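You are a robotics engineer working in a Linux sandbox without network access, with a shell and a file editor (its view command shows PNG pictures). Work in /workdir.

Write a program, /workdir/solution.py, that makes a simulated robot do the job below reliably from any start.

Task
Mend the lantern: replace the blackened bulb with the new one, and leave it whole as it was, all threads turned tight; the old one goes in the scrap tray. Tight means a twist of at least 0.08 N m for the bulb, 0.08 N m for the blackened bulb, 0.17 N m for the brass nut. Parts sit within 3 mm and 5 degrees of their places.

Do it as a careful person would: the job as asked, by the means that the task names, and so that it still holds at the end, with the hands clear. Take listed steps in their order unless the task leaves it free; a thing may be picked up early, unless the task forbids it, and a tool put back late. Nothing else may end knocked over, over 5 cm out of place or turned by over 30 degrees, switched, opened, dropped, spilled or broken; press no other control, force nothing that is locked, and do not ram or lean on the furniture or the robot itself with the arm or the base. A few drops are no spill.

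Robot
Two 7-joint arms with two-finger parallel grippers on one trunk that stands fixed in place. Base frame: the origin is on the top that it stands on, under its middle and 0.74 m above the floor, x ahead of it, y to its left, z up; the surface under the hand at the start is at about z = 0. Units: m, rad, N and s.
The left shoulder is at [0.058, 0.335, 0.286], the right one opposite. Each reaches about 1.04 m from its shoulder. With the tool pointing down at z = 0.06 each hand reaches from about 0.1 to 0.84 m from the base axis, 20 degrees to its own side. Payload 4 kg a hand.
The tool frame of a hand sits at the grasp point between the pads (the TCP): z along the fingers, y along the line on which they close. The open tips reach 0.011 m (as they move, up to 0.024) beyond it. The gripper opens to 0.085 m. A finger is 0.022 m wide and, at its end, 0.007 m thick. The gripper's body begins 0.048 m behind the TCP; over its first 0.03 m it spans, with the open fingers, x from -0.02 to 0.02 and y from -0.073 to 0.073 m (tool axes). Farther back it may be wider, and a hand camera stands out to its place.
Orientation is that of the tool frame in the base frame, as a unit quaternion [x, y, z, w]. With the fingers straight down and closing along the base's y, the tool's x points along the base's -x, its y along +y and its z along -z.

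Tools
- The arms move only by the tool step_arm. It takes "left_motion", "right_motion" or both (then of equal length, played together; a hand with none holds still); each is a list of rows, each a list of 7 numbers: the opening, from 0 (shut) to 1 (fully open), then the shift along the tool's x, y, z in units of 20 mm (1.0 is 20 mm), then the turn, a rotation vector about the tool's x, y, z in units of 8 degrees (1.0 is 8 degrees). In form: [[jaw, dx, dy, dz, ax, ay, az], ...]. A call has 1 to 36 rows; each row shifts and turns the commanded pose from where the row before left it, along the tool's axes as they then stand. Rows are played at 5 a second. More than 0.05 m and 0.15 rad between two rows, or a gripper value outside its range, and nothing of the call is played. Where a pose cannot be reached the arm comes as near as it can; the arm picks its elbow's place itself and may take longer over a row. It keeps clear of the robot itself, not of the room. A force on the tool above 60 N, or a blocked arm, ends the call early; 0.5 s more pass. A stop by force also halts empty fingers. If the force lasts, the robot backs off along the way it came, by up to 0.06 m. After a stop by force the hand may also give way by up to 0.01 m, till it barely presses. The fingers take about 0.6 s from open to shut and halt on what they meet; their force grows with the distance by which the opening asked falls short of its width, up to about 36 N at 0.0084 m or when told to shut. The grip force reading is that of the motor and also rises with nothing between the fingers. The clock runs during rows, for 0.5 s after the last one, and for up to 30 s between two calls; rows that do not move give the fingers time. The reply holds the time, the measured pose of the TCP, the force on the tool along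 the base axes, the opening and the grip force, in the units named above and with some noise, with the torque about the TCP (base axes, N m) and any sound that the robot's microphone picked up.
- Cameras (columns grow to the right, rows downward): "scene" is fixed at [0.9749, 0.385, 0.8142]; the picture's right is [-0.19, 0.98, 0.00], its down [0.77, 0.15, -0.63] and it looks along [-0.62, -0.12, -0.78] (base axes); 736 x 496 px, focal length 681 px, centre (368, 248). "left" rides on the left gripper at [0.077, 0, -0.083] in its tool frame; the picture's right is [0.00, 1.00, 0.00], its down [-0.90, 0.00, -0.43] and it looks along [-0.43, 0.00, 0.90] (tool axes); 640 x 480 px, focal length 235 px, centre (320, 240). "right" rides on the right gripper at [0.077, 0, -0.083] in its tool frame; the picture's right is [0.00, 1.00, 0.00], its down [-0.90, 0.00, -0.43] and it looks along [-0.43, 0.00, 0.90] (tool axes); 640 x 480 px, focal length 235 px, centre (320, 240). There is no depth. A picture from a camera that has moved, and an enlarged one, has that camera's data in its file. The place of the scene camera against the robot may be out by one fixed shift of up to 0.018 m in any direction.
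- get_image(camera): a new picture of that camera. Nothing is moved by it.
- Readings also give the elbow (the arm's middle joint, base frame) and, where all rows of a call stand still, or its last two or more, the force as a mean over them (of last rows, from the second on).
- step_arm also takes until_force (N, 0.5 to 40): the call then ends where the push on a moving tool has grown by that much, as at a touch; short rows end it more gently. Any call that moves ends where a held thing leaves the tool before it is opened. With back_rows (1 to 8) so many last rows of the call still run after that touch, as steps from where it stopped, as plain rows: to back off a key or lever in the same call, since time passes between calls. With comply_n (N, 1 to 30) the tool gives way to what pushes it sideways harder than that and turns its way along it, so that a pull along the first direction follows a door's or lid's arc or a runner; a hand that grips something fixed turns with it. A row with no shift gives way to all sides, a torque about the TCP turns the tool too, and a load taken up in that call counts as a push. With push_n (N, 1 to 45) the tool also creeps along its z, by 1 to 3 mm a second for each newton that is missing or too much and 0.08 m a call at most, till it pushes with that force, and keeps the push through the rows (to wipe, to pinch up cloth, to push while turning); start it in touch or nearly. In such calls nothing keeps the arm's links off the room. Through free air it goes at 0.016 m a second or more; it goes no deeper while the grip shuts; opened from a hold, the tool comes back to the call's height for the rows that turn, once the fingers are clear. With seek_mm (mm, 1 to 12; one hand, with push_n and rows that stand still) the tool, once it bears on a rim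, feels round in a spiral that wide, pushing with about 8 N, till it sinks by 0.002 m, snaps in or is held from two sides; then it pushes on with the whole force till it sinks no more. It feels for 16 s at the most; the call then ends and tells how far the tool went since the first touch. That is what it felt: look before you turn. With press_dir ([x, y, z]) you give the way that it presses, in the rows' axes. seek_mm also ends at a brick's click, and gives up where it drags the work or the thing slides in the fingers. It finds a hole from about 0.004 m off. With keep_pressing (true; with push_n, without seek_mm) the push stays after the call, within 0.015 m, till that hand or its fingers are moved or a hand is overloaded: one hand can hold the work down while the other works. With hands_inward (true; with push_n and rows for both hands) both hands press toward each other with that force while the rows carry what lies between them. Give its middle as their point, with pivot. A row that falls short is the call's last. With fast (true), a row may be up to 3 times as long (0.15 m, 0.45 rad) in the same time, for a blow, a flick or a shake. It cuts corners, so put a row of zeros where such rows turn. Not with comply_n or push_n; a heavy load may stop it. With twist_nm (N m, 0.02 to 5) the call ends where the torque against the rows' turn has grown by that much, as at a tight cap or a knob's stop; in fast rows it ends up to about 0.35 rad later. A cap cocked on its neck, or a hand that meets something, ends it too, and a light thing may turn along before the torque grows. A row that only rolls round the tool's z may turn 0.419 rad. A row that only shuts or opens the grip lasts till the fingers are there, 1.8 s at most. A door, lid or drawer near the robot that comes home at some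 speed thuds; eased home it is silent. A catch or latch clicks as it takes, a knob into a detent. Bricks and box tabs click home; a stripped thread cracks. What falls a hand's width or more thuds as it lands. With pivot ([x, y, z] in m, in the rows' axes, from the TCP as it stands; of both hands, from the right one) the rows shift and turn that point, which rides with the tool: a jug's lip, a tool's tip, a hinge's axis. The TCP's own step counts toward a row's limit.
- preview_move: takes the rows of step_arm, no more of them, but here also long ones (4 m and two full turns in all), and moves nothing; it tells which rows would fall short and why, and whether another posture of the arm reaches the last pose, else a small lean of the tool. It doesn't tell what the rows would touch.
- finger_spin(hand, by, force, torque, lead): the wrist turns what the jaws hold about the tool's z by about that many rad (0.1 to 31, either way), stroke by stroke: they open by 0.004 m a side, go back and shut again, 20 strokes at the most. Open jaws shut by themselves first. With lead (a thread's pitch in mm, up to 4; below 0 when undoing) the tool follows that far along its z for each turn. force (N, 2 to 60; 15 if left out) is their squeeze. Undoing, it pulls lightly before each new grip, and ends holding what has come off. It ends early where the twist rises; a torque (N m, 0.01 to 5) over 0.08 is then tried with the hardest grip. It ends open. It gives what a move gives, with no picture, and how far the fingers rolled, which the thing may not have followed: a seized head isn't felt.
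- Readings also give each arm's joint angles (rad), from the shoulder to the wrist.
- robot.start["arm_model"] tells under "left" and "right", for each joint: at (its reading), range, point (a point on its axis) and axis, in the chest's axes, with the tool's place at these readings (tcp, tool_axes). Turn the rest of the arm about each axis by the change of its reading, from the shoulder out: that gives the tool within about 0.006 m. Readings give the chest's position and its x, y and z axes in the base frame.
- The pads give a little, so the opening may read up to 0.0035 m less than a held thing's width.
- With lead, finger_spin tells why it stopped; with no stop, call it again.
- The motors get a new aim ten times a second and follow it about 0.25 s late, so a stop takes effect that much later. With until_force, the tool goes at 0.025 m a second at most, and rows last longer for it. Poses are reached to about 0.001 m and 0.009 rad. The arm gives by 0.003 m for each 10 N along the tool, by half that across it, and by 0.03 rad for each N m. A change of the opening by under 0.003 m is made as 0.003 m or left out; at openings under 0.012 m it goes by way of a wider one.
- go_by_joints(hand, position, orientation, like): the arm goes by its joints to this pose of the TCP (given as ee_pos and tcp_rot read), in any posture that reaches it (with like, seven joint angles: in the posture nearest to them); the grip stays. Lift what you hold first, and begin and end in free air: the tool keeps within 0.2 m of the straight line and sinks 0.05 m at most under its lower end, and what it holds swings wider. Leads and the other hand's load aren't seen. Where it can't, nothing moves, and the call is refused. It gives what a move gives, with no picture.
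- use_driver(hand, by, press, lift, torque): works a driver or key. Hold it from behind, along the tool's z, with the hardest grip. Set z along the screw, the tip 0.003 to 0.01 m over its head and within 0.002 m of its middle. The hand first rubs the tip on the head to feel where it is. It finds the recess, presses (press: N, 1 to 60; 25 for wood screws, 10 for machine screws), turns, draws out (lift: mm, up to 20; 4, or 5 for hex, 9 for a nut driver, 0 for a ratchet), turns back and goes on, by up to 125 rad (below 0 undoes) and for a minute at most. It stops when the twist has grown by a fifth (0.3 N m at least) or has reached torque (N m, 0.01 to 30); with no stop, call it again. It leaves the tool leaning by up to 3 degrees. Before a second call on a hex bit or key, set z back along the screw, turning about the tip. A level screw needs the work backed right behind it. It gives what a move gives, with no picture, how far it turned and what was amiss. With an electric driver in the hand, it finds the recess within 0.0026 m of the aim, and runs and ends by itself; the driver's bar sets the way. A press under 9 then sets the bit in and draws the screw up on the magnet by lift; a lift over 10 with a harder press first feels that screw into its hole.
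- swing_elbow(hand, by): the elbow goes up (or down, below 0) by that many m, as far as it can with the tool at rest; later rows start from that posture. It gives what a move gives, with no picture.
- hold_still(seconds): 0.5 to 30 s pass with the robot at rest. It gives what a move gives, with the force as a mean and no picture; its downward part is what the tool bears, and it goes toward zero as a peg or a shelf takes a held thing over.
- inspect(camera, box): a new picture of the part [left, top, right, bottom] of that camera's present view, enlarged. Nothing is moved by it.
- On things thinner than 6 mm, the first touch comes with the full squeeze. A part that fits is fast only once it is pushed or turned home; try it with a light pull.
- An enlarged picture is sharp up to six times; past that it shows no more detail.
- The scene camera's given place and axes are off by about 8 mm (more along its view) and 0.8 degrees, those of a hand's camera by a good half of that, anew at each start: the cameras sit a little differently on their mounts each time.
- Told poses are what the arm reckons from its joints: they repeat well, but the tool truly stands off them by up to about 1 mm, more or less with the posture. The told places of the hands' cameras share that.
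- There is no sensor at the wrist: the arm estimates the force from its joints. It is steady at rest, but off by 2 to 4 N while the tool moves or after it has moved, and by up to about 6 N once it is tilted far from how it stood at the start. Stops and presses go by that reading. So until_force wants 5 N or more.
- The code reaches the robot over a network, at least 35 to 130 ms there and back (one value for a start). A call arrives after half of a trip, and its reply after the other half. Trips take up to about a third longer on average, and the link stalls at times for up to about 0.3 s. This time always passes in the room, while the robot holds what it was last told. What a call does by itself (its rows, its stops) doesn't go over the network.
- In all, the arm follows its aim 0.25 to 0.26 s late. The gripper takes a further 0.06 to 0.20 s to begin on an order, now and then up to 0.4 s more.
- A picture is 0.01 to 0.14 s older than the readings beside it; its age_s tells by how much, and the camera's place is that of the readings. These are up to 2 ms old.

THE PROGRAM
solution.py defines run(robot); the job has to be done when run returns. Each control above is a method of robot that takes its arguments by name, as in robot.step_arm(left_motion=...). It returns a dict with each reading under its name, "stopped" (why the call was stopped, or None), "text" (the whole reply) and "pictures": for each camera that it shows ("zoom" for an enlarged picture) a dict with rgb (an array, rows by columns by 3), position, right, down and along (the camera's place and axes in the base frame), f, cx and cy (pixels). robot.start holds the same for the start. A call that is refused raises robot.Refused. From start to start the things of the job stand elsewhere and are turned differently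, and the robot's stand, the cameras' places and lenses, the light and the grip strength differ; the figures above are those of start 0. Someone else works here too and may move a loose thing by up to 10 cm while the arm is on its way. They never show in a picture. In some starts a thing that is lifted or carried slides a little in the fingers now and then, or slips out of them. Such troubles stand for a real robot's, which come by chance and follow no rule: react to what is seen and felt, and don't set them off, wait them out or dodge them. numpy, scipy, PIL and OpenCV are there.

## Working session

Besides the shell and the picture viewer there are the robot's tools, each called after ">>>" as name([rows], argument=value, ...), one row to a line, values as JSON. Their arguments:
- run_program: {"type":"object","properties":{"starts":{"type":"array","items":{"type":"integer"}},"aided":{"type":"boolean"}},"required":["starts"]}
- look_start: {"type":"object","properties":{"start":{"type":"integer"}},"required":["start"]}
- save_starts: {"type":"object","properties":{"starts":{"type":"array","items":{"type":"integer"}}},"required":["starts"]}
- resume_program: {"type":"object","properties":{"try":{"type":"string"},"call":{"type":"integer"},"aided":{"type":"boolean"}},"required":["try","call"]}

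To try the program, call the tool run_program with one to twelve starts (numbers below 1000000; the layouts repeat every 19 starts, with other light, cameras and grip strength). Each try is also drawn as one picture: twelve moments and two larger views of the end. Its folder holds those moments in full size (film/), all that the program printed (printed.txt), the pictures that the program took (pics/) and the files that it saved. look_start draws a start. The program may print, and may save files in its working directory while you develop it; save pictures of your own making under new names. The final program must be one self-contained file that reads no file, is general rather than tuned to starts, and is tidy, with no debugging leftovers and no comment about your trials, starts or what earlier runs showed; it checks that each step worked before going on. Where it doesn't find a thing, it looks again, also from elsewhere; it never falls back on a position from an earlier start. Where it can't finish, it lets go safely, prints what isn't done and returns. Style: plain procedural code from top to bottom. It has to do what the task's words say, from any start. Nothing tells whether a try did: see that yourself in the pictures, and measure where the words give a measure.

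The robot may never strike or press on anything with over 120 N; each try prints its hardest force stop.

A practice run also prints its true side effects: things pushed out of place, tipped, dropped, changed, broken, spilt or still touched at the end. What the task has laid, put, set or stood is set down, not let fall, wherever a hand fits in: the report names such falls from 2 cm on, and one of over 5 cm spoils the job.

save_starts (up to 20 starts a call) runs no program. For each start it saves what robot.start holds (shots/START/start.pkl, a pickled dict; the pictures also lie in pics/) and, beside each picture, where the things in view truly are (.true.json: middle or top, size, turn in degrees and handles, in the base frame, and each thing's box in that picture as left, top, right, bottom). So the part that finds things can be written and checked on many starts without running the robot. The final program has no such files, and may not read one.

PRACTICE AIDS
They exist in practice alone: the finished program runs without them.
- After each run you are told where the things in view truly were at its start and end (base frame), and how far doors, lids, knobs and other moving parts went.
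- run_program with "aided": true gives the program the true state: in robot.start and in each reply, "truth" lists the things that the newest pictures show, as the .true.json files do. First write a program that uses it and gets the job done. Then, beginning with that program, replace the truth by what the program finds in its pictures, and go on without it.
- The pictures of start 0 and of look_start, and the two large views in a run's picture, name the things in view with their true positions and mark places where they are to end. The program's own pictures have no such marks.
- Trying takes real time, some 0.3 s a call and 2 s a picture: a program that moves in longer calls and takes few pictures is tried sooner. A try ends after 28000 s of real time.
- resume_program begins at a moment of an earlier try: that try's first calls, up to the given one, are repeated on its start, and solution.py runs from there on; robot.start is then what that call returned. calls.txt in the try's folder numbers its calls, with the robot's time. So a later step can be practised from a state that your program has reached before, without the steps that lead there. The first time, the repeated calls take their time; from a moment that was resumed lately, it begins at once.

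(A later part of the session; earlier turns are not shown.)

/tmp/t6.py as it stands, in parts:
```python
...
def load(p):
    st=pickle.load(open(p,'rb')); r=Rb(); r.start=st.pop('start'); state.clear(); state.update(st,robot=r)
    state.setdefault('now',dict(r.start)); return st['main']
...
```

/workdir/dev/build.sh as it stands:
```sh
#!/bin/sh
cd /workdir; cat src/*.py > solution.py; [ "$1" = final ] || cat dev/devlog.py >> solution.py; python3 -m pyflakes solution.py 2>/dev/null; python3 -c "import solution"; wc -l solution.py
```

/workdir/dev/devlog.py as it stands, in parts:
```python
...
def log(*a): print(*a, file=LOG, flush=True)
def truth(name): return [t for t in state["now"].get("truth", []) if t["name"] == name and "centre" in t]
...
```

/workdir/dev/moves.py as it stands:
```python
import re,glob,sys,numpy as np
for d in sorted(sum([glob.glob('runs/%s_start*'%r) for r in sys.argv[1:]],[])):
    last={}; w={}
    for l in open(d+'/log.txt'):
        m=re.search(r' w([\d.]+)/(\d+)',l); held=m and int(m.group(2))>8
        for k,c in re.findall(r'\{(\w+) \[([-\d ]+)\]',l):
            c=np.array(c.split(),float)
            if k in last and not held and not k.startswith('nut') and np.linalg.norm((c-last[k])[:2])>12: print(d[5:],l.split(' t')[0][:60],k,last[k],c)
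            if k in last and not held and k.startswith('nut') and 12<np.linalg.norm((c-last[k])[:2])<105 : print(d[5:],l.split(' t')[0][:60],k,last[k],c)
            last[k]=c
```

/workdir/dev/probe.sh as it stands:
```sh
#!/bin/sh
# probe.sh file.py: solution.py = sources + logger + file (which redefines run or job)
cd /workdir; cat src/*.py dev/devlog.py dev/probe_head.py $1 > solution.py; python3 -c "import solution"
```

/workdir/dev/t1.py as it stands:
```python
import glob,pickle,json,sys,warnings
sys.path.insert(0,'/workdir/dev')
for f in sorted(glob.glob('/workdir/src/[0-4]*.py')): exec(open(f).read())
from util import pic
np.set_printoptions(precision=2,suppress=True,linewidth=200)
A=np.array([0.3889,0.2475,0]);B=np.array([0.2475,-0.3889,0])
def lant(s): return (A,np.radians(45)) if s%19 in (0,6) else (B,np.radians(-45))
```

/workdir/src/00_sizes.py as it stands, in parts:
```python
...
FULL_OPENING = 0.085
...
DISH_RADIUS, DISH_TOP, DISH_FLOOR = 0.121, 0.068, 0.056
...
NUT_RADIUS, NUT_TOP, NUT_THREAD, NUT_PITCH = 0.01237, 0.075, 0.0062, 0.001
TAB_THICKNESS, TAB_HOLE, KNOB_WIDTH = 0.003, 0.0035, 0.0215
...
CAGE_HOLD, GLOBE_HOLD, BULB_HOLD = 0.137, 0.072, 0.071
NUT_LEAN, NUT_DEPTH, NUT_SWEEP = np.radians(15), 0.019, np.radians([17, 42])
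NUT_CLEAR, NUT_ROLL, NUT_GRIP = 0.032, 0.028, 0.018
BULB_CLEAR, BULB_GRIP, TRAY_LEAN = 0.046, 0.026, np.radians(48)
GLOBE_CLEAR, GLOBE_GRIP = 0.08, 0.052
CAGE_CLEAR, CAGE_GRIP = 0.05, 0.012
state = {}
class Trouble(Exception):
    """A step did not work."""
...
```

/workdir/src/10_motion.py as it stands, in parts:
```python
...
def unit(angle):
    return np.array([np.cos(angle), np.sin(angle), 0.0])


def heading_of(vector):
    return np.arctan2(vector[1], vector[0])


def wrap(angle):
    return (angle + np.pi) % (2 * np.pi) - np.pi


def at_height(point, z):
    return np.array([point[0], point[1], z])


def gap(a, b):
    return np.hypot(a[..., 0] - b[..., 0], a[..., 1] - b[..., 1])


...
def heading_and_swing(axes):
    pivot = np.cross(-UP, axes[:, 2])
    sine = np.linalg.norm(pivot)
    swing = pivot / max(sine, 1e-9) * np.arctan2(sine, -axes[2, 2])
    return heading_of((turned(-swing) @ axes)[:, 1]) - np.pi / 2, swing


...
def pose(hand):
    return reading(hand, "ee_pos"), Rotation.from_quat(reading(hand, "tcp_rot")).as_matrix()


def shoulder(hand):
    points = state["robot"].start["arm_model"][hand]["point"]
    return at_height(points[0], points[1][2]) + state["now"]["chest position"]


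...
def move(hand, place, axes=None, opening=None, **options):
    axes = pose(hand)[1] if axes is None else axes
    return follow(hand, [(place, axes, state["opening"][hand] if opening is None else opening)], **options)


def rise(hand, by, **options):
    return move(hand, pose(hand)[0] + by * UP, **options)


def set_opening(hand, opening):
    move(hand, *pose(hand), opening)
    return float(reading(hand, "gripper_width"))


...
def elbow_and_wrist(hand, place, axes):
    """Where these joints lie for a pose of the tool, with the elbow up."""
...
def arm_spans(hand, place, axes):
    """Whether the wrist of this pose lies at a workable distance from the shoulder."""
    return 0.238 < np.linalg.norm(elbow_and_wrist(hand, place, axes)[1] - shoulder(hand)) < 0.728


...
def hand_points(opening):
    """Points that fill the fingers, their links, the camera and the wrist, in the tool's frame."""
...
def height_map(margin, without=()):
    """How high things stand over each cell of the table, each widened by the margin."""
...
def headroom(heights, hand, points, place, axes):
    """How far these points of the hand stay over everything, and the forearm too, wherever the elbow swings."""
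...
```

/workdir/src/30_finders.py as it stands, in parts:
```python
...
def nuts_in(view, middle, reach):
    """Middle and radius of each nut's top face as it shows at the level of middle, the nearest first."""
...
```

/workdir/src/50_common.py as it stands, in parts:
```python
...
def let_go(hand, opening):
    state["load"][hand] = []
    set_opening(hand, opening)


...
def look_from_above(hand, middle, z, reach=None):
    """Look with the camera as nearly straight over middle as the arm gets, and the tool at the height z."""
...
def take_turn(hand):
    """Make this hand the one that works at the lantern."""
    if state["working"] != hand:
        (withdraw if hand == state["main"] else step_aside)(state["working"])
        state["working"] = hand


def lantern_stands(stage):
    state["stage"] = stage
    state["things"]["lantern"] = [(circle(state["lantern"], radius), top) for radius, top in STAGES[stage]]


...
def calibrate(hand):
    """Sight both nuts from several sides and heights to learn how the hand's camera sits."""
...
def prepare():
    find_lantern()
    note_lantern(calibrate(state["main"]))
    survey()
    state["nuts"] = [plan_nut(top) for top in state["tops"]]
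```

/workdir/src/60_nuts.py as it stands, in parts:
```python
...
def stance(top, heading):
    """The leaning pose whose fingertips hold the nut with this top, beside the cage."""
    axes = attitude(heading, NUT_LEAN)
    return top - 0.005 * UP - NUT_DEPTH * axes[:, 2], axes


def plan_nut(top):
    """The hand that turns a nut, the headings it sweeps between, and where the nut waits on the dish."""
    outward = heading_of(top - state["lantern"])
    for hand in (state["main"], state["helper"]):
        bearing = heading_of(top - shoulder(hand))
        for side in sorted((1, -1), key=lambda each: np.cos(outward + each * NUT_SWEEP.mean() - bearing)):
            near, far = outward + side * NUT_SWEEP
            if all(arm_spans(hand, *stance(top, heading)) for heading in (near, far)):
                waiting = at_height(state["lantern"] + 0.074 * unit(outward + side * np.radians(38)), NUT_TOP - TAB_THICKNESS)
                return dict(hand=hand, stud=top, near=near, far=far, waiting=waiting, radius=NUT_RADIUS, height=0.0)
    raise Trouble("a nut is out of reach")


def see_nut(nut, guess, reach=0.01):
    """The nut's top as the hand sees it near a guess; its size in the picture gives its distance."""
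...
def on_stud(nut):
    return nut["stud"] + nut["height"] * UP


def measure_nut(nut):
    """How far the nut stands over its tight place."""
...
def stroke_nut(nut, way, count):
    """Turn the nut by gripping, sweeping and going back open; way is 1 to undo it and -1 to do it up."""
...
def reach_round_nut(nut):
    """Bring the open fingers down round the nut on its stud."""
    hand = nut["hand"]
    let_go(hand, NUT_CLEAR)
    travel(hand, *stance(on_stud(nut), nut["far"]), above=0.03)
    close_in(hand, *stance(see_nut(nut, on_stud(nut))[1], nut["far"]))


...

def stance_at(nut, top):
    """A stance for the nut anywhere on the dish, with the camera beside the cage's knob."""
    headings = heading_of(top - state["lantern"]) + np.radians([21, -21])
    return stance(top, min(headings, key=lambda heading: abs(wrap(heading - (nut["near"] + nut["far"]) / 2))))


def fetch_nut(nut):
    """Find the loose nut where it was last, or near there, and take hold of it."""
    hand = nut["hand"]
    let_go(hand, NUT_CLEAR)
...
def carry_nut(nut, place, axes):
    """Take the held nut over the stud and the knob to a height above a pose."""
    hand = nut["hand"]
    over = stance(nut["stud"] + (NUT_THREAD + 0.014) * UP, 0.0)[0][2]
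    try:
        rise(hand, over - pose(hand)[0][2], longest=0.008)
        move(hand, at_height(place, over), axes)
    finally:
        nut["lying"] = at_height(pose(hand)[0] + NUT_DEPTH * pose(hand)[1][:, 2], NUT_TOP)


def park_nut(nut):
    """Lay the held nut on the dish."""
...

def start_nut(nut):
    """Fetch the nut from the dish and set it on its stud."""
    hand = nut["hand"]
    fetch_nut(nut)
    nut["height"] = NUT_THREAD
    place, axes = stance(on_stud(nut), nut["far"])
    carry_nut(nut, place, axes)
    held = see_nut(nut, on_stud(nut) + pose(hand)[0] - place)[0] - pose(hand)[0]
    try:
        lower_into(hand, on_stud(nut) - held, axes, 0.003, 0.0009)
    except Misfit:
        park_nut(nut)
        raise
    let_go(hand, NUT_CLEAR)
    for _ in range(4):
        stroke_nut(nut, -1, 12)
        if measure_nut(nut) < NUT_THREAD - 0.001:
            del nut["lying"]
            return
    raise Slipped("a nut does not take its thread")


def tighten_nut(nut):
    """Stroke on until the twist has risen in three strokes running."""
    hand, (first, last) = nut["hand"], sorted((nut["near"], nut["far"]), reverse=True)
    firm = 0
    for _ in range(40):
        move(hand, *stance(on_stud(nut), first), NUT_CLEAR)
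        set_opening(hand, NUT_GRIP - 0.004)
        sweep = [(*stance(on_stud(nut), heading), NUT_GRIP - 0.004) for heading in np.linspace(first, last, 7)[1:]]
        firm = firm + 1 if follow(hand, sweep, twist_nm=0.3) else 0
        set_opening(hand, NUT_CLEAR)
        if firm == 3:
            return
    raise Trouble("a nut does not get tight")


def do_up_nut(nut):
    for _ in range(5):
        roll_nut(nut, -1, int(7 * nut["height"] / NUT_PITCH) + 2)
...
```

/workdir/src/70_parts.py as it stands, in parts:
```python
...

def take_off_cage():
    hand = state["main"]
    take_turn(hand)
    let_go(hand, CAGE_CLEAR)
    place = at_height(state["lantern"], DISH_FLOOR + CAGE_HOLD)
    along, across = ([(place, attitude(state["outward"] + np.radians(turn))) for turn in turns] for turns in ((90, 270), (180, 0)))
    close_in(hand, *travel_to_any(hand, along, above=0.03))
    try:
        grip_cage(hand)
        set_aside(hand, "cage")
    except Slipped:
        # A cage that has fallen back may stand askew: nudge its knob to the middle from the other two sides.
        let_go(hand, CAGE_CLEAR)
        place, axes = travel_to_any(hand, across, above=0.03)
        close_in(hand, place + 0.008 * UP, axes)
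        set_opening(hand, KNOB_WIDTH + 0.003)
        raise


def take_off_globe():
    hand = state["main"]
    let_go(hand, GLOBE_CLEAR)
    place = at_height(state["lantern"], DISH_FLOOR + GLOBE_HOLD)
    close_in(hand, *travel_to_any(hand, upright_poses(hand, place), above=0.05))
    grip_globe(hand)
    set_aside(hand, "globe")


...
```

```bash
cd /workdir; python3 - <<'E'
import sys; sys.path.insert(0,'dev'); from ed import *
sub('00_sizes.py',"NUT_LEAN, NUT_DEPTH, NUT_SWEEP = np.radians(15), 0.019, np.radians([17, 42])\nNUT_CLEAR, NUT_ROLL, NUT_GRIP = 0.032, 0.028, 0.018",
"NUT_LEAN, NUT_DEPTH, NUT_SWEEP = np.radians(15), 0.019, np.radians([10, 17, 42])\nNUT_CLEAR, NUT_ROLL, NUT_GRIP, NUT_SQUEEZE = 0.032, 0.028, 0.018, 0.014")
sub('60_nuts.py',"""            near, far = outward + side * NUT_SWEEP
            if all(arm_spans(hand, *stance(top, heading)) for heading in (near, far)):""","""            nearest, near, far = outward + side * NUT_SWEEP
            if all(arm_spans(hand, *stance(top, heading)) for heading in (near, far)):""")
sub('60_nuts.py',"near=near, far=far, waiting","nearest=nearest, near=near, far=far, waiting")
sub('60_nuts.py',"each * NUT_SWEEP.mean() - bearing","each * NUT_SWEEP[1:].mean() - bearing")
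fn('60_nuts.py','tighten_nut','''
def tighten_nut(nut):
    """Stroke on until the twist keeps coming. Only a nut's flats take much of it, so each sweep is wide and is finished."""
    hand, ends = nut["hand"], sorted((nut["nearest"], nut["far"]), reverse=True)
    sweep = [(*stance(on_stud(nut), heading), NUT_SQUEEZE) for heading in np.linspace(*ends, 9)]
    felt = []
    for _ in range(40):
        for _ in range(2):
            move(hand, *sweep[0][:2], NUT_CLEAR)
        felt.append(follow(hand, sweep, start=sweep[0][:2], twist_nm=0.24))
        if felt[-1]:
            follow(hand, sweep[-1:], start=stance(on_stud(nut), heading_and_swing(pose(hand)[1])[0]))
        set_opening(hand, NUT_CLEAR)
        if sum(felt[-6:]) == 5:
            return
    raise Trouble("a nut does not get tight")
''')
E
cat > /tmp/q2.py <<'E'
def nut_yaw(nut):
    ts = sorted(truth("brass nut"), key=lambda t: gap(np.array(t["centre"]), nut["stud"]))
    return ts[0]["yaw"] if ts else None

_follow = follow
TRACE = []
def follow(hand, path, start=None, longest=0.04, **options):
    r = _follow(hand, path, start, longest, **options)
    if "twist_nm" in options:
        import re
        m = re.search(r"row (\d+)", state["now"]["text"])
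        TRACE.append("%s%s/y%s" % ("S" if r else "-", m.group(1) if r and m else "", nut_yaw(state["nut"])))
    return r

def run(robot):
    hands = ("left", "right")
    state.update(robot=robot, now=dict(robot.start), things={}, spots={}, working="left", load={hand: [] for hand in hands},
                 opening={hand: FULL_OPENING for hand in hands}, mount={hand: np.zeros(6) for hand in hands})
    prepare()
    for index in (1, 0):
        nut = state["nut"] = state["nuts"][index]; hand = nut["hand"]
        take_turn(hand)
        if not state["mount"][hand].any():
            nut["stud"] = min(calibrate(hand), key=lambda top: gap(top, nut["stud"]))
        reach_round_nut(nut)
        _, nut["stud"], nut["radius"] = see_nut(nut, nut["stud"])
        log("@@ nut", index, hand, "first yaw", nut_yaw(nut), np.degrees([nut["nearest"], nut["far"]]), "spans", [round(float(np.linalg.norm(elbow_and_wrist(hand, *stance(nut["stud"], h))[1] - shoulder(hand))), 3) for h in (nut["nearest"], nut["near"], nut["far"])])
        stroke_nut(nut, 1, 8)
        measure_nut(nut)
        y0 = nut_yaw(nut)
        try: tighten_nut(nut)
        except Trouble as e: log("@@ TROUBLE", e)
        measure_nut(nut)
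        log("@@", y0, " ".join(TRACE), "end", nut_yaw(nut)); TRACE.clear()
        rise(hand, 0.04)
E
dev/probe.sh /tmp/q2.py
```

```text
(no output)
```

>>> run_program(starts=[45,58,56,38,44], aided=true)

```text
start 45: the program ran to its end; ended at 286 s after 186 calls; force stops 0; side effects: none; picture: runs/028_start45/film.png
truly, at the start (base frame, m): glass globe middle [0.247, -0.389, 0.103], turned -45.0 degrees; wire cage middle [0.247, -0.389, 0.12], turned -45.0 degrees; bulb middle [0.229, -0.595, 0.016], turned 74.0 degrees; brass nut middle [0.201, -0.342, 0.067], turned -45.0 degrees; brass nut middle [0.294, -0.436, 0.067], turned -45.0 degrees; blackened bulb middle [0.247, -0.389, 0.098], turned -45.0 degrees; scrap tray top [0.523, -0.555, 0.004], turned 142.0 degrees; bulb block middle [0.392, -0.625, 0.012], turned -27.0 degrees; scrap tray middle [0.523, -0.555, 0.015], turned -38.0 degrees; leaflet middle [0.477, -0.215, 0.133], turned -53.0 degrees
truly, at the end (base frame, m): glass globe middle [0.247, -0.389, 0.103], turned -45.0 degrees; wire cage middle [0.247, -0.389, 0.12], turned -45.0 degrees; bulb middle [0.229, -0.595, 0.016], turned 74.0 degrees; brass nut middle [0.201, -0.342, 0.067], turned -70.0 degrees; scrap tray top [0.523, -0.555, 0.004], turned 142.0 degrees; leaflet middle [0.477, -0.215, 0.133], turned -53.0 degrees; bulb block middle [0.392, -0.625, 0.012], turned -27.0 degrees; scrap tray middle [0.523, -0.555, 0.015], turned -38.0 degrees

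start 58: the program ran to its end; ended at 255 s after 178 calls; force stops 0; side effects: none; picture: runs/028_start58/film.png
truly, at the start (base frame, m): glass globe middle [0.247, -0.389, 0.103], turned -45.0 degrees; wire cage middle [0.247, -0.389, 0.12], turned -45.0 degrees; bulb middle [0.363, -0.708, 0.016], turned -67.0 degrees; brass nut middle [0.294, -0.436, 0.067], turned -45.0 degrees; blackened bulb middle [0.247, -0.389, 0.098], turned -45.0 degrees; scrap tray top [0.439, -0.519, 0.004], turned 121.0 degrees; scrap tray middle [0.439, -0.519, 0.015], turned -59.0 degrees; bulb block middle [0.291, -0.6, 0.012], turned -41.0 degrees; leaflet middle [0.56, -0.22, 0.133], turned -41.0 degrees
truly, at the end (base frame, m): glass globe middle [0.247, -0.389, 0.103], turned -45.0 degrees; wire cage middle [0.247, -0.389, 0.12], turned -45.0 degrees; bulb middle [0.363, -0.708, 0.016], turned -67.0 degrees; brass nut middle [0.201, -0.342, 0.067], turned -67.0 degrees; brass nut middle [0.294, -0.436, 0.067], turned -68.0 degrees; blackened bulb middle [0.247, -0.389, 0.098], turned -45.0 degrees; scrap tray top [0.439, -0.519, 0.004], turned 121.0 degrees; bulb block middle [0.291, -0.6, 0.012], turned -41.0 degrees; scrap tray middle [0.439, -0.519, 0.015], turned -59.0 degrees; leaflet middle [0.56, -0.22, 0.133], turned -41.0 degrees

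start 56: the program ran to its end; ended at 281 s after 181 calls; force stops 0; side effects: none; picture: runs/028_start56/film.png
truly, at the start (base frame, m): glass globe middle [0.247, -0.389, 0.103], turned -45.0 degrees; wire cage middle [0.247, -0.389, 0.12], turned -45.0 degrees; bulb middle [0.356, -0.714, 0.016], turned -104.0 degrees; brass nut middle [0.201, -0.342, 0.067], turned -45.0 degrees; brass nut middle [0.294, -0.436, 0.067], turned -45.0 degrees; blackened bulb middle [0.247, -0.389, 0.098], turned -45.0 degrees; scrap tray top [0.449, -0.522, 0.004], turned 136.0 degrees; scrap tray middle [0.449, -0.522, 0.015], turned -44.0 degrees; leaflet middle [0.52, -0.254, 0.133], turned -38.0 degrees; bulb block middle [0.319, -0.625, 0.012], turned -28.0 degrees
truly, at the end (base frame, m): glass globe middle [0.247, -0.389, 0.103], turned -45.0 degrees; wire cage middle [0.247, -0.389, 0.12], turned -45.0 degrees; bulb middle [0.356, -0.714, 0.016], turned -104.0 degrees; brass nut middle [0.201, -0.342, 0.067], turned -71.0 degrees; brass nut middle [0.294, -0.436, 0.067], turned -70.0 degrees; blackened bulb middle [0.247, -0.389, 0.098], turned -45.0 degrees; scrap tray top [0.449, -0.522, 0.004], turned 136.0 degrees; leaflet middle [0.52, -0.254, 0.133], turned -38.0 degrees; scrap tray middle [0.449, -0.522, 0.015], turned -44.0 degrees; bulb block middle [0.319, -0.625, 0.012], turned -28.0 degrees

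start 38: the program ran to its end; ended at 227 s after 161 calls; force stops 0; side effects: none; picture: runs/028_start38/film.png
truly, at the start (base frame, m): glass globe middle [0.389, 0.247, 0.103], turned 45.0 degrees; wire cage middle [0.389, 0.247, 0.12], turned 45.0 degrees; bulb middle [0.488, 0.386, 0.016], turned 7.0 degrees; brass nut middle [0.342, 0.201, 0.067], turned 45.0 degrees; brass nut middle [0.436, 0.294, 0.067], turned 45.0 degrees; blackened bulb middle [0.389, 0.247, 0.098], turned 45.0 degrees; scrap tray top [0.567, 0.527, 0.004], turned -126.0 degrees; leaflet middle [0.278, 0.534, 0.133], turned 40.0 degrees; scrap tray middle [0.567, 0.527, 0.015], turned 54.0 degrees; bulb block middle [0.565, 0.313, 0.012], turned 70.0 degrees
truly, at the end (base frame, m): glass globe middle [0.389, 0.247, 0.103], turned 45.0 degrees; wire cage middle [0.389, 0.247, 0.12], turned 45.0 degrees; bulb middle [0.488, 0.386, 0.016], turned 7.0 degrees; brass nut middle [0.342, 0.201, 0.067], turned 21.0 degrees; brass nut middle [0.436, 0.294, 0.067], turned 22.0 degrees; blackened bulb middle [0.389, 0.247, 0.098], turned 45.0 degrees; scrap tray top [0.567, 0.527, 0.004], turned -126.0 degrees; bulb block middle [0.565, 0.313, 0.012], turned 70.0 degrees; leaflet middle [0.278, 0.534, 0.133], turned 40.0 degrees; scrap tray middle [0.567, 0.527, 0.015], turned 54.0 degrees

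start 44: the program ran to its end; ended at 231 s after 161 calls; force stops 0; side effects: none; picture: runs/028_start44/film.png
truly, at the start (base frame, m): glass globe middle [0.389, 0.247, 0.103], turned 45.0 degrees; wire cage middle [0.389, 0.247, 0.12], turned 45.0 degrees; bulb middle [0.61, 0.212, 0.016], turned -99.0 degrees; brass nut middle [0.342, 0.201, 0.067], turned 45.0 degrees; brass nut middle [0.436, 0.294, 0.067], turned 45.0 degrees; blackened bulb middle [0.389, 0.247, 0.098], turned 45.0 degrees; scrap tray top [0.515, 0.459, 0.004], turned -150.0 degrees; leaflet middle [0.253, 0.561, 0.133], turned 55.0 degrees; scrap tray middle [0.515, 0.459, 0.015], turned 30.0 degrees
truly, at the end (base frame, m): glass globe middle [0.389, 0.247, 0.103], turned 45.0 degrees; wire cage middle [0.389, 0.247, 0.12], turned 45.0 degrees; bulb middle [0.61, 0.212, 0.016], turned -99.0 degrees; brass nut middle [0.342, 0.201, 0.067], turned 20.0 degrees; brass nut middle [0.436, 0.294, 0.067], turned 21.0 degrees; blackened bulb middle [0.389, 0.247, 0.098], turned 45.0 degrees; scrap tray top [0.515, 0.459, 0.004], turned -150.0 degrees; scrap tray middle [0.515, 0.459, 0.015], turned 30.0 degrees; leaflet middle [0.253, 0.561, 0.133], turned 55.0 degrees; bulb block middle [0.651, 0.395, 0.012], turned 68.0 degrees
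```

```bash
cd /workdir; for d in runs/028_*; do echo $d; grep -h "@@" $d/log.txt; done; grep -h "tighten" runs/028_start45/log.txt | tail -24 | cut -c1-170; grep -h "tighten" runs/028_*/log.txt | grep -o " e-\?[0-9]*" | sort | uniq -c | sort -k2 | tr '\n' ' '
```

```text
runs/028_start38
@@ nut 1 left first yaw 45.0 [54.747 86.747] spans [0.439, 0.43, 0.397]
@@ -131.0 -/y-162.0 S6/y-179.0 -/y130.0 -/y96.0 -/y64.0 S9/y37.0 S3/y34.0 S3/y24.0 S3/y23.0 S2/y22.0 end 22.0
@@ nut 0 left first yaw 45.0 [-145.253 -177.253] spans [0.294, 0.285, 0.258]
@@ -137.0 -/y-169.0 -/y159.0 -/y127.0 -/y95.0 -/y64.0 S9/y42.0 S2/y38.0 S6/y22.0 S6/y21.0 S5/y21.0 end 21.0
runs/028_start44
@@ nut 1 left first yaw 45.0 [54.879 86.879] spans [0.437, 0.429, 0.396]
@@ -135.0 -/y-164.0 -/y164.0 -/y131.0 -/y99.0 -/y67.0 S9/y40.0 S2/y36.0 S3/y23.0 S3/y23.0 S3/y22.0 end 21.0
@@ nut 0 left first yaw 45.0 [-145.121 -177.121] spans [0.295, 0.286, 0.259]
@@ -157.0 S9/y176.0 -/y139.0 -/y108.0 -/y75.0 -/y42.0 S3/y38.0 S6/y24.0 S4/y21.0 S2/y21.0 S7/y20.0 end 20.0
runs/028_start45
@@ nut 1 right first yaw -45.0 [-55.3897 -87.3897] spans [0.348, 0.344, 0.322]
@@ 129.0 -/y96.0 -/y63.0 -/y31.0 -/y-1.0 -/y-33.0 S9/y-51.0 S4/y-58.0 S6/y-66.0 S4/y-66.0 S5/y-67.0 end -67.0
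@@ nut 0 left first yaw -45.0 [124.6103  92.6103] spans [0.617, 0.613, 0.611]
@@ 132.0 -/y99.0 -/y68.0 -/y36.0 -/y4.0 -/y-29.0 -/y-52.0 S3/y-55.0 S6/y-68.0 -/y-69.0 S5/y-69.0 S6/y-69.0 S2/y-69.0 end -70.0
runs/028_start56
@@ nut 1 right first yaw -45.0 [-55.3957 -87.3957] spans [0.348, 0.344, 0.322]
@@ 143.0 -/y111.0 -/y79.0 -/y47.0 -/y18.0 -/y-14.0 -/y-50.0 S4/y-60.0 S5/y-68.0 S7/y-69.0 S7/y-70.0 S7/y-70.0 end -70.0
@@ nut 0 left first yaw -45.0 [124.6043  92.6043] spans [0.618, 0.614, 0.612]
@@ 141.0 -/y109.0 -/y77.0 -/y46.0 -/y19.0 -/y-14.0 S9/y-41.0 S5/y-61.0 S7/y-69.0 S7/y-70.0 S7/y-70.0 end -71.0
runs/028_start58
@@ nut 1 right first yaw -45.0 [-54.6632 -86.6632] spans [0.348, 0.344, 0.322]
@@ 131.0 -/y96.0 -/y63.0 -/y31.0 -/y-1.0 S8/y-27.0 S6/y-47.0 S3/y-55.0 S3/y-66.0 -/y-68.0 S6/y-68.0 end -68.0
@@ nut 0 left first yaw -45.0 [125.3368  93.3368] spans [0.617, 0.614, 0.611]
@@ 127.0 -/y95.0 -/y63.0 -/y31.0 -/y-1.0 -/y-34.0 S5/y-44.0 S3/y-55.0 S5/y-66.0 S6/y-66.0 S6/y-67.0 end -67.0
160 tighten_nut l t251 198.9 -338.1 88.8 y124 l15 F[-2  0  0] M-0.15 w31.9/0 e9
161 tighten_nut l t252 197.4 -337.0 88.7 y125 l15 F[-2 -1  0] M-0.02 w31.9/0 e9
162 tighten_nut<_run_code l t254 198.0 -336.3 88.7 y112 l15 F[-2  2  0] M-0.19 w23.5/30 e13 !row 6 (left hand): the torque grew by the amount asked
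163 tighten_nut<_run_code l t255 200.2 -336.0 88.7 y93 l15 F[-2  1  0] M0.20 w24.8/33 e19
164 set_opening<tighten_nut l t256 200.2 -336.0 88.6 y93 l15 F[-2  2 -1] M-0.07 w31.9/0 e19
165 tighten_nut l t258 197.4 -337.4 88.9 y124 l15 F[-1  0  0] M0.12 w31.9/0 e8
166 tighten_nut l t259 197.7 -337.5 88.9 y125 l15 F[-1  1  0] M0.26 w31.9/0 e8
167 tighten_nut<_run_code l t262 200.1 -337.6 89.1 y94 l15 F[-6  0  0] M0.13 w24.8/32 e19 {nut0 [ 201 -342   67] y-69 t0 hand[-1.4 -0.7 22.5]}
168 set_opening<tighten_nut l t263 201.1 -336.4 89.0 y93 l15 F[-3  0 -1] M-0.04 w31.9/0 e19
169 tighten_nut l t265 198.0 -338.2 88.7 y125 l15 F[-3  1 -1] M-0.02 w31.9/0 e8
170 tighten_nut l t266 197.4 -337.3 88.3 y124 l15 F[-3  1  0] M0.04 w31.9/0 e8
171 tighten_nut<_run_code l t268 198.4 -336.9 88.3 y111 l15 F[-2  1  2] M0.01 w23.5/30 e12 !row 5 (left hand): the torque grew by the amount asked
172 tighten_nut<_run_code l t269 200.0 -336.6 88.1 y94 l15 F[ 0  0 -1] M0.16 w24.8/33 e19
173 set_opening<tighten_nut l t270 200.0 -336.6 88.0 y93 l15 F[-1  0  0] M0.05 w31.9/0 e19
174 tighten_nut l t272 198.0 -337.1 89.0 y125 l15 F[-1  1  0] M0.06 w31.9/0 e8
175 tighten_nut l t272 197.5 -338.6 88.2 y125 l15 F[-1  1  0] M0.00 w31.9/0 e8
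176 tighten_nut<_run_code l t274 198.9 -337.6 88.3 y110 l15 F[-2  2  1] M-0.11 w23.5/30 e12 !row 6 (left hand): the torque grew by the amount asked
177 tighten_nut<_run_code l t276 200.3 -338.5 88.1 y93 l15 F[-1 -2  0] M0.12 w24.8/32 e19 {nut0 [ 201 -342   67] y-70 t0 hand[-2.  -0.5 21.3]}
178 set_opening<tighten_nut l t277 200.5 -338.1 88.2 y93 l15 F[-1  0  0] M0.08 w31.9/0 e19
179 tighten_nut l t279 198.2 -337.4 89.3 y125 l15 F[-2 -1 -1] M-0.03 w31.9/0 e7
180 tighten_nut l t280 198.0 -337.4 87.9 y125 l15 F[-2 -1 -1] M0.01 w31.9/0 e7
181 tighten_nut<_run_code l t281 197.3 -338.2 87.8 y124 l15 F[-3 -2  0] M-0.08 w24.8/33 e7 !row 2 (left hand): the torque grew by the amount asked {nut0 [ 201 -342   67] 
182 tighten_nut<_run_code l t283 200.0 -337.2 87.9 y94 l15 F[-2  0  0] M0.34 w24.8/32 e18 {nut0 [ 201 -342   67] y-70 t0 hand[-0.6 -0.6 21.5]}
183 set_opening<tighten_nut l t284 200.0 -337.1 87.8 y93 l15 F[-2  0  0] M-0.01 w31.9/0 e18
     16  e-0      29  e-1       8  e-10       6  e-13       7  e-14       4  e-15       4  e-16      12  e-17      23  e-18      11  e-19      22  e-2       4  e-21      10  e-22      13  e-23      23  e-3       8  e-4      17  e-5      20  e-6      15  e-7      19  e-8      14  e-9       5  e0      13  e1       5  e10       2  e12       6  e13       7  e14       5  e15       5  e16       2  e17      10  e18      13  e19      18  e2      10  e20       8  e21       4  e22      18  e3       4  e4       5  e5      13  e6       8  e7       6  e8      12  e9 
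```

```bash
cd /workdir; python3 - <<'E'
import sys; sys.path.insert(0,'dev'); from ed import *
sub('60_nuts.py',"""        for _ in range(2):
            move(hand, *sweep[0][:2], NUT_CLEAR)
""","""        move(hand, *sweep[0][:2], NUT_CLEAR)
""")
sub('60_nuts.py',"if sum(felt[-6:]) == 5:","if sum(felt[-7:]) == 6:")
E
python3 dev/moves.py 011 014 015 021 022 026 2>&1 | cut -c1-260 | tail -30; grep -n "left the tool" runs/0{11,13,14,15,21,22,26}*/log.txt | cut -c1-260
```

```text
021_start8 249 set_opening<let_go<scrap_old_bulb r old [ 521. -463.   34.] [ 508. -476.   21.]
022_start38 207 set_opening<let_go<lay_in_tray l old [569. 540.  36.] [563. 520.  21.]
022_start39 247 set_opening<let_go<lay_in_tray r old [ 428. -521.   36.] [ 449. -515.   21.]
022_start39 332 cage [ 560. -713.   85.] [ 580. -718.   76.]
022_start39 333 cage [ 580. -718.   76.] [ 564. -724.   64.]
022_start40 245 set_opening<let_go<lay_in_tray r old [ 503. -606.   36.] [ 481. -610.   21.]
022_start41 235 set_opening<let_go<lay_in_tray r old [ 514. -539.   37.] [ 529. -527.   21.]
022_start44 207 set_opening<let_go<lay_in_tray l old [509. 469.  37.] [513. 455.  21.]
022_start47 246 set_opening<let_go<lay_in_tray r old [ 527. -554.   36.] [ 504. -548.   21.]
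022_start49 243 set_opening<let_go<lay_in_tray r old [ 469. -509.   37.] [ 451. -517.   21.]
022_start49 329 cage [ 614. -675.  100.] [ 549. -603.   64.]
022_start49 440 cage [ 602. -688.   97.] [ 387. -503.   70.]
022_start49 440 old [ 451. -517.   21.] [ 478. -557.   20.]
022_start50 243 set_opening<let_go<lay_in_tray r old [ 455. -507.   37.] [ 475. -508.   21.]
022_start51 235 set_opening<let_go<lay_in_tray r old [ 456. -530.   37.] [ 469. -525.   21.]
022_start52 243 set_opening<let_go<lay_in_tray r old [ 534. -503.   36.] [ 546. -497.   21.]
022_start54 243 set_opening<let_go<lay_in_tray r old [ 547. -529.   37.] [ 530. -541.   21.]
022_start54 423 pic {nut0 [ 239 -315   64] y-142 nut1 [ 257. -463.   64.] [ 294. -436.   67.]
022_start55 239 set_opening<let_go<lay_in_tray r old [ 549. -451.   37.] [ 528. -467.   21.]
026_start43 238 set_opening<let_go<lay_in_tray r old [ 519. -564.   36.] [ 540. -557.   21.]
026_start45 236 set_opening<let_go<lay_in_tray r old [ 532. -550.   37.] [ 516. -564.   21.]
026_start46 251 set_opening<let_go<lay_in_tray r old [ 531. -456.   37.] [ 513. -467.   21.]
026_start56 264 set_opening<let_go<lay_in_tray r old [ 458. -517.   37.] [ 444. -528.   21.]
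026_start57 211 set_opening<let_go<lay_in_tray l old [569. 539.  37.] [568. 515.  21.]
026_start58 243 set_opening<let_go<lay_in_tray r old [ 428. -522.   36.] [ 442. -517.   21.]
026_start58 414 pic {nut0 [ 239 -316   64] y80 nut1 [ 257. -462.   64.] [ 294. -436.   67.]
026_start68 234 set_opening<let_go<lay_in_tray r old [ 469. -511.   36.] [ 453. -523.   21.]
026_start70 227 close_in<grip_bulb_in_socket<spin_bulb r nut1 [ 256. -462.   64.] [ 233. -432.   64.]
026_start70 243 set_opening<let_go<lay_in_tray r old [ 455. -531.   36.] [ 468. -527.   21.]
026_start70 628 cage [ 495. -769.  100.] [ 462. -758.   64.]
runs/014_start5/log.txt:212:200 take_off_nut r t411 295.1 -440.5 114.7 y-87 l15 F[ 2  2 -2] M0.26 w17.7/0 !row 1 (right hand): the held thing left the tool
runs/015_start6/log.txt:184:166 take_off_cage l t390 389.0 248.7 258.9 y135 l0 F[ 0  0 -1] M-0.05 w12.2/0 !row 4 (left hand): the held thing left the tool {globe [388 247 103] y45 t0} {cage [381 246 131] y39 t3}
runs/021_start15/log.txt:578:561 land<lower_into<start_nut l t1213 203.1 -340.3 112.2 y93 l15 F[ 2  0 -1] M0.15 w17.3/0 e11 !row 1 (left hand): the held thing left the tool
runs/022_start39/log.txt:338:333 try_travel<travel_to_any<put_back_cage r t842 559.1 -713.5 172.3 y143 l0 F[2 0 1] M0.06 w11.5/0 e9 q[-0.6  0.9  0.2  0.9 -0.2  1.3  0.1] !row 1 (right hand): the held thing left the tool {cage [ 564 -724   64] y-143 t0}
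runs/022_start49/log.txt:332:329 try_travel<travel_to_any<put_back_cage r t839 503.7 -555.8 211.6 y174 l0 F[ 0 -2 -2] M0.18 w12.0/0 e6 q[-0.3  0.5  0.2  1.5 -0.1  1.2  0.5] !row 6 (right hand): the held thing left the tool {cage [ 549 -603   64] y-110 t0} {old
runs/022_start49/log.txt:442:440 try_travel<travel_to_any<put_back_cage r t978 375.0 -460.7 291.3 y-161 l0 F[-1 -2 -3] M-0.01 w12.3/0 e-0 q[-0.3  0.1  0.1  1.8 -0.   1.2  0.7] !row 12 (right hand): the held thing left the tool {cage [ 387 -503   70] y-104 t69}
runs/026_start56/log.txt:234:223 set_aside<take_off_globe r t504 247.3 -388.5 214.6 y162 l0 F[-1  0 -1] M-0.09 w52.1/0 e2 !row 6 (right hand): the held thing left the tool {globe [ 248 -390  103] y-28 t0}
runs/026_start70/log.txt:631:628 try_travel<travel_to_any<put_back_cage r t1202 476.0 -693.0 201.6 y152 l0 F[0 1 0] M0.16 w12.0/0 e9 q[-0.6  0.7  0.3  1.3 -0.2  1.2  0.4] !row 4 (right hand): the held thing left the tool {cage [ 462 -758   64] y-101 t0}
```

```bash
cd /workdir; python3 - <<'E'
import sys; sys.path.insert(0,'dev'); from ed import *
fn('60_nuts.py','stance_at','''
def stance_at(nut, top):
    """A stance for the nut anywhere on the dish, with the hand beside what stands in its middle."""
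    outward, usual = heading_of(top - state["lantern"]), (nut["near"] + nut["far"]) / 2
    side = np.copysign(1, wrap(usual - outward))
    heights, points = height_map(0.0, ["dish"]), hand_points(NUT_CLEAR)
    stances = [stance(top, outward + side * turn) for turn in np.radians([21, -21, 0, 42, -42, 63, -63])]
    return min(stances, key=lambda each: (not arm_spans(nut["hand"], *each), headroom(heights, nut["hand"], points, *each) < 0))
''')
sub('60_nuts.py',"""        move(hand, at_height(place, over), axes)
    finally:""","""        (move if gap(pose(hand)[0], place) < 0.06 else travel)(hand, at_height(place, over), axes)
    finally:""")
sub('60_nuts.py','''def start_nut(nut):''','''def clear_dish():
    """See that both nuts still lie out of the way, and lay back one that has been moved."""
    middle = at_height(state["lantern"], NUT_TOP - TAB_THICKNESS)
    take_turn(state["main"])
    tops = [top for top, _ in nuts_in(look_from_above(state["main"], middle, 0.24, DISH_RADIUS), middle, DISH_RADIUS)]
    strays = [top for top in tops if all(gap(top, nut["waiting"]) > 0.008 for nut in state["nuts"])]
    for nut in state["nuts"]:
        if strays and all(gap(top, nut["waiting"]) > 0.008 for top in tops):
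            nut["lying"] = min(strays, key=lambda top: gap(top, nut["lying"]))
            take_turn(nut["hand"])
            fetch_nut(nut)
            park_nut(nut)
    take_turn(state["main"])


def start_nut(nut):''')
sub('70_parts.py','''        take_off_globe()
    let_go(hand, GLOBE_CLEAR)
''','''        take_off_globe()
    clear_dish()
    let_go(hand, GLOBE_CLEAR)
''')
sub('70_parts.py','''        take_off_cage()
    let_go(hand, CAGE_CLEAR)
''','''        take_off_cage()
    clear_dish()
    let_go(hand, CAGE_CLEAR)
''')
E
cat /tmp/t6.py; ls runs/026_start70/*.pkl
```

```text
exec(open('/tmp/t.py').read().split("if __name__")[0])
def load(p):
    st=pickle.load(open(p,'rb')); r=Rb(); r.start=st.pop('start'); state.clear(); state.update(st,robot=r)
    state.setdefault('now',dict(r.start)); return st['main']
def draw(c,poses=(),opening=BULB_CLEAR,n=80):
    H=height_map(0.004); c=map_cells([c])[0]
    im=cv2.applyColorMap((np.sqrt(H[c[1]-n:c[1]+n,c[0]-n:c[0]+n]/0.27)*255).astype('u1'),cv2.COLORMAP_JET)
    for p,a in poses:
        for q in map_cells(p+hand_points(opening)@a.T)[::5]-c+n:
            if (q>=0).all() and (q<2*n).all(): im[q[1],q[0]]=255
    return cv2.resize(im[::-1],(640,640),interpolation=0)
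if __name__=='__main__':
    h=load('runs/022_start51/state_239_fit_new_bulb.pkl')
    g=np.array([0.2957,-0.5798,0.0165]); hd=1.117
    print([ (len(p), p.mean(0).round(3), np.ptp(p,axis=0).round(3)) for p,_ in state['things']['wood']])
    cv2.imwrite('/tmp/b.png',draw(g))
runs/026_start70/state_000_prepare.pkl
runs/026_start70/state_035_take_off_nut.pkl
runs/026_start70/state_124_take_off_nut.pkl
runs/026_start70/state_189_take_off_cage.pkl
runs/026_start70/state_205_take_off_globe.pkl
runs/026_start70/state_220_scrap_old_bulb.pkl
runs/026_start70/state_247_fit_new_bulb.pkl
runs/026_start70/state_270_fit_new_bulb.pkl
runs/026_start70/state_311_put_back_globe.pkl
runs/026_start70/state_336_put_back_cage.pkl
runs/026_start70/state_424_put_back_cage.pkl
runs/026_start70/state_508_put_back_cage.pkl
runs/026_start70/state_583_put_back_cage.pkl
runs/026_start70/state_611_put_back_cage.pkl
runs/026_start70/state_631_put_back_cage.pkl
runs/026_start70/state_729_put_back_cage.pkl
runs/026_start70/state_820_put_back_cage.pkl
```

```bash
cd /workdir; dev/build.sh; cat > /tmp/t9.py <<'E'
exec(open('/tmp/t6.py').read().split("if __name__")[0])
import glob
for d in ['026_start70','026_start57','026_start63','026_start53']:
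    load(glob.glob('runs/%s/state_*take_off_cage.pkl'%d)[0])
    for stage in ('cage','globe','bulb'):
        lantern_stands(stage)
        for nut in state['nuts']:
            out=[]
            for top in (nut['waiting'],nut['stud']):
                p,a=stance_at(nut,top); out.append(round(np.degrees(wrap(heading_and_swing(a)[0]-heading_of(top-state['lantern'])))))
            row=[]
            for r in (0.046,0.07,0.1):
              for ang in (-80,-40,0,40,80):
                top=at_height(state['lantern']+r*unit(heading_of(nut['waiting']-state['lantern'])+np.radians(ang)),0.072)
                p,a=stance_at(nut,top); ok=arm_spans(nut['hand'],p,a); hr=headroom(height_map(0.0,['dish']),nut['hand'],hand_points(NUT_CLEAR),p,a)
                row.append('%d%s%s'%(round(np.degrees(wrap(heading_and_swing(a)[0]-heading_of(top-state['lantern'])))),'' if ok else '!','' if hr>0 else '#'))
            print(d,stage,nut['hand'],out,' '.join(row))
E
python3 /tmp/t9.py
```

```text
1613 solution.pyTraceback (most recent call last):
  File "/tmp/t9.py", line 1, in <module>
    exec(open('/tmp/t6.py').read().split("if __name__")[0])
    ~~~~^^^^^^^^^^^^^^^^^^^^^^^^^^^^^^^^^^^^^^^^^^^^^^^^^^^
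  File "<string>", line 1
    exec(open('/tmp/t.py').read().split("
                                        ^
SyntaxError: unterminated string literal (detected at line 1)
```

```bash
cd /workdir; cat /tmp/t.py | head -30; python3 - <<'E'
s=open('/tmp/t6.py').read()
head=open('/tmp/t.py').read().split("if __name__")[0]
body=s.split("\n",1)[1].split("if __name__")[0]
open('/workdir/dev/off.py','w').write(head+body)
E
sed -i '1s/.*/exec(open("dev\/off.py").read())/' /tmp/t9.py; python3 /tmp/t9.py
```

```text
import sys; sys.path.insert(0,'/workdir/dev')
exec(open('/workdir/dev/t1.py').read())
for f in sorted(glob.glob('/workdir/src/[5-7]*.py')): exec(open(f).read())
class Rb: pass
def setup(s):
    st=pickle.load(open(f'/workdir/shots/{s}/start.pkl','rb')); r=Rb(); r.start=st
    state.update(robot=r,now=dict(st),things={},spots={})
    L,al=lant(s); state['lantern']=L; state['outward']=al
    T={}
    for c in ('scene','left','right'):
        for t in json.load(open(f'/workdir/shots/{s}/pics/000_{c}.true.json'))['things']:
            if 'centre' in t: T[t['name']]=t
    lf=T['leaflet']; c=np.array(lf['centre']); c[2]=0; along=unit(np.radians(lf['yaw'])); back=np.cross(UP,along)
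    if back@(c-L)<0: back=-back
    a=c-0.0965*back-0.22*along; b=a+0.44*along
    state['things']['leaflet']=[([e+d*back for e in (a,b) for d in (k*0.02,0.22)],(k+1)*0.027) for k in range(10)]
    state["things"]["dish"] = [(circle(L, DISH_RADIUS + 0.001), DISH_TOP),(circle(L, 0.088), NUT_TOP)]
    def box(t,h): 
        c=np.array(t['centre']); u=unit(np.radians(t['yaw'])); v=np.cross(UP,u); sx,sy=t['size'][:2]
        return np.array([at_height(c+i*sx/2*u+j*sy/2*v,h) for i,j in ((1,1),(1,-1),(-1,-1),(-1,1))])
    state['tray']=box(T['scrap tray'],0.03)
    state['things']['coloured']=[(state['tray'],0.03)]+([(box(T['bulb block'],0.03),0.03)] if 'bulb block' in T else [])
    return ('left' if s%19 in (0,6) else 'right'),T
def wr(hand,p,a):
    e,w=elbow_and_wrist(hand,p,a); f=(w-e)/np.linalg.norm(w-e); s=unit(heading_of(w-shoulder(hand))+np.pi/2)
    return "d%.2f b%.0f r%.0f"%(np.linalg.norm(w-shoulder(hand)),np.degrees(np.arccos(f@a[:,2])),np.degrees(np.arctan2(s@a[:,2],np.cross(s,f)@a[:,2])))
def hl(a):
    h,sw=heading_and_swing(a); return "y%.0f l%.0f"%(np.degrees(wrap(h)),np.degrees(np.linalg.norm(sw)))
if __name__=='__main__':
  for s in range(19):
026_start70 cage left [21, -21] 21# 21# 21# -21# -21# 42# 21 21 -21 -21 42 21 21 -21 -21
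026_start70 cage right [21, -21] 21!# 21# 21# -21# -21# 21! 21 21 -21 -21 21! 21 21 -21 -21
026_start70 globe left [21, -21] 21 -21 21 -21 -21 42 21 21 -21 -21 42 21 21 -21 -21
026_start70 globe right [21, -21] 21! 21 -21 0 0 21! 21 21 -21 -21 21! 21 21 -21 -21
026_start70 bulb left [21, -21] 21 21 21 -21 -21 42 21 21 -21 -21 42 21 21 -21 -21
026_start70 bulb right [21, -21] 21! 21 21 -21 -21 21! 21 21 -21 -21 21! 21 21 -21 -21
026_start57 cage left [21, -21] 21# -21# 21# -21# -21# 21 -21 21 -21 -21 21 -42 42 -21 -21
026_start57 cage left [-21, 21] 21# 21# -21# -21# -21# 21 21 -21 -21 -42# 21 21 -21 -21 -63
026_start57 globe left [21, -21] 21 -21 21 -21 -21 21 -21 21 -21 -21 21 -42 42 -21 -21
026_start57 globe left [-21, 21] -21 21 -21 -21 -21 21 21 -21 -21 -42 21 21 -21 -21 -63
026_start57 bulb left [21, -21] 21 -21 21 -21 -21 21 -21 21 -21 -21 21 -42 42 -21 -21
026_start57 bulb left [-21, 21] 21 21 -21 -21 -21 21 21 -21 -21 -42 21 21 -21 -21 -63
026_start63 cage left [21, -21] 21# -21# 21# -21# -21# 21 -21 21 -21 -21 21 -42 42 -21 -21
026_start63 cage left [-21, 21] 21# 21# -21# -21# -21# 21 21 -21 -21 -42# 21 21 -21 -21 -63
026_start63 globe left [21, -21] 21 -21 21 -21 -21 21 -21 21 -21 -21 21 -42 42 -21 -21
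026_start63 globe left [-21, 21] 21 21 -21 21 -21 21 21 -21 -21 -42 21 21 -21 -21 -63
026_start63 bulb left [21, -21] 21 -21 21 -21 -21 21 -21 21 -21 -21 21 -42 42 -21 -21
026_start63 bulb left [-21, 21] 21 21 -21 -21 -21 21 21 -21 -21 -42 21 21 -21 -21 -63
026_start53 cage left [21, -21] 21# 21# 21# -21# -21# 42# 21 21 -21 -21 42 21 21 -21 -21
026_start53 cage right [21, -21] 21!# 21# 21# -21# -21# 21! 21 21 -21 -21 21! 21 21 -21 -21
026_start53 globe left [21, -21] 21# 0 21 -21 0 42 21 21 -21 -21 42 21 21 -21 -21
026_start53 globe right [21, -21] 21! 21# 0 0 0 21! 21 21 -21 -21 21! 21 21 -21 -21
026_start53 bulb left [21, -21] 21 21 21 -21 -21 42 21 21 -21 -21 42 21 21 -21 -21
026_start53 bulb right [21, -21] 21! 21 21 -21 -21 21! 21 21 -21 -21 21! 21 21 -21 -21
```

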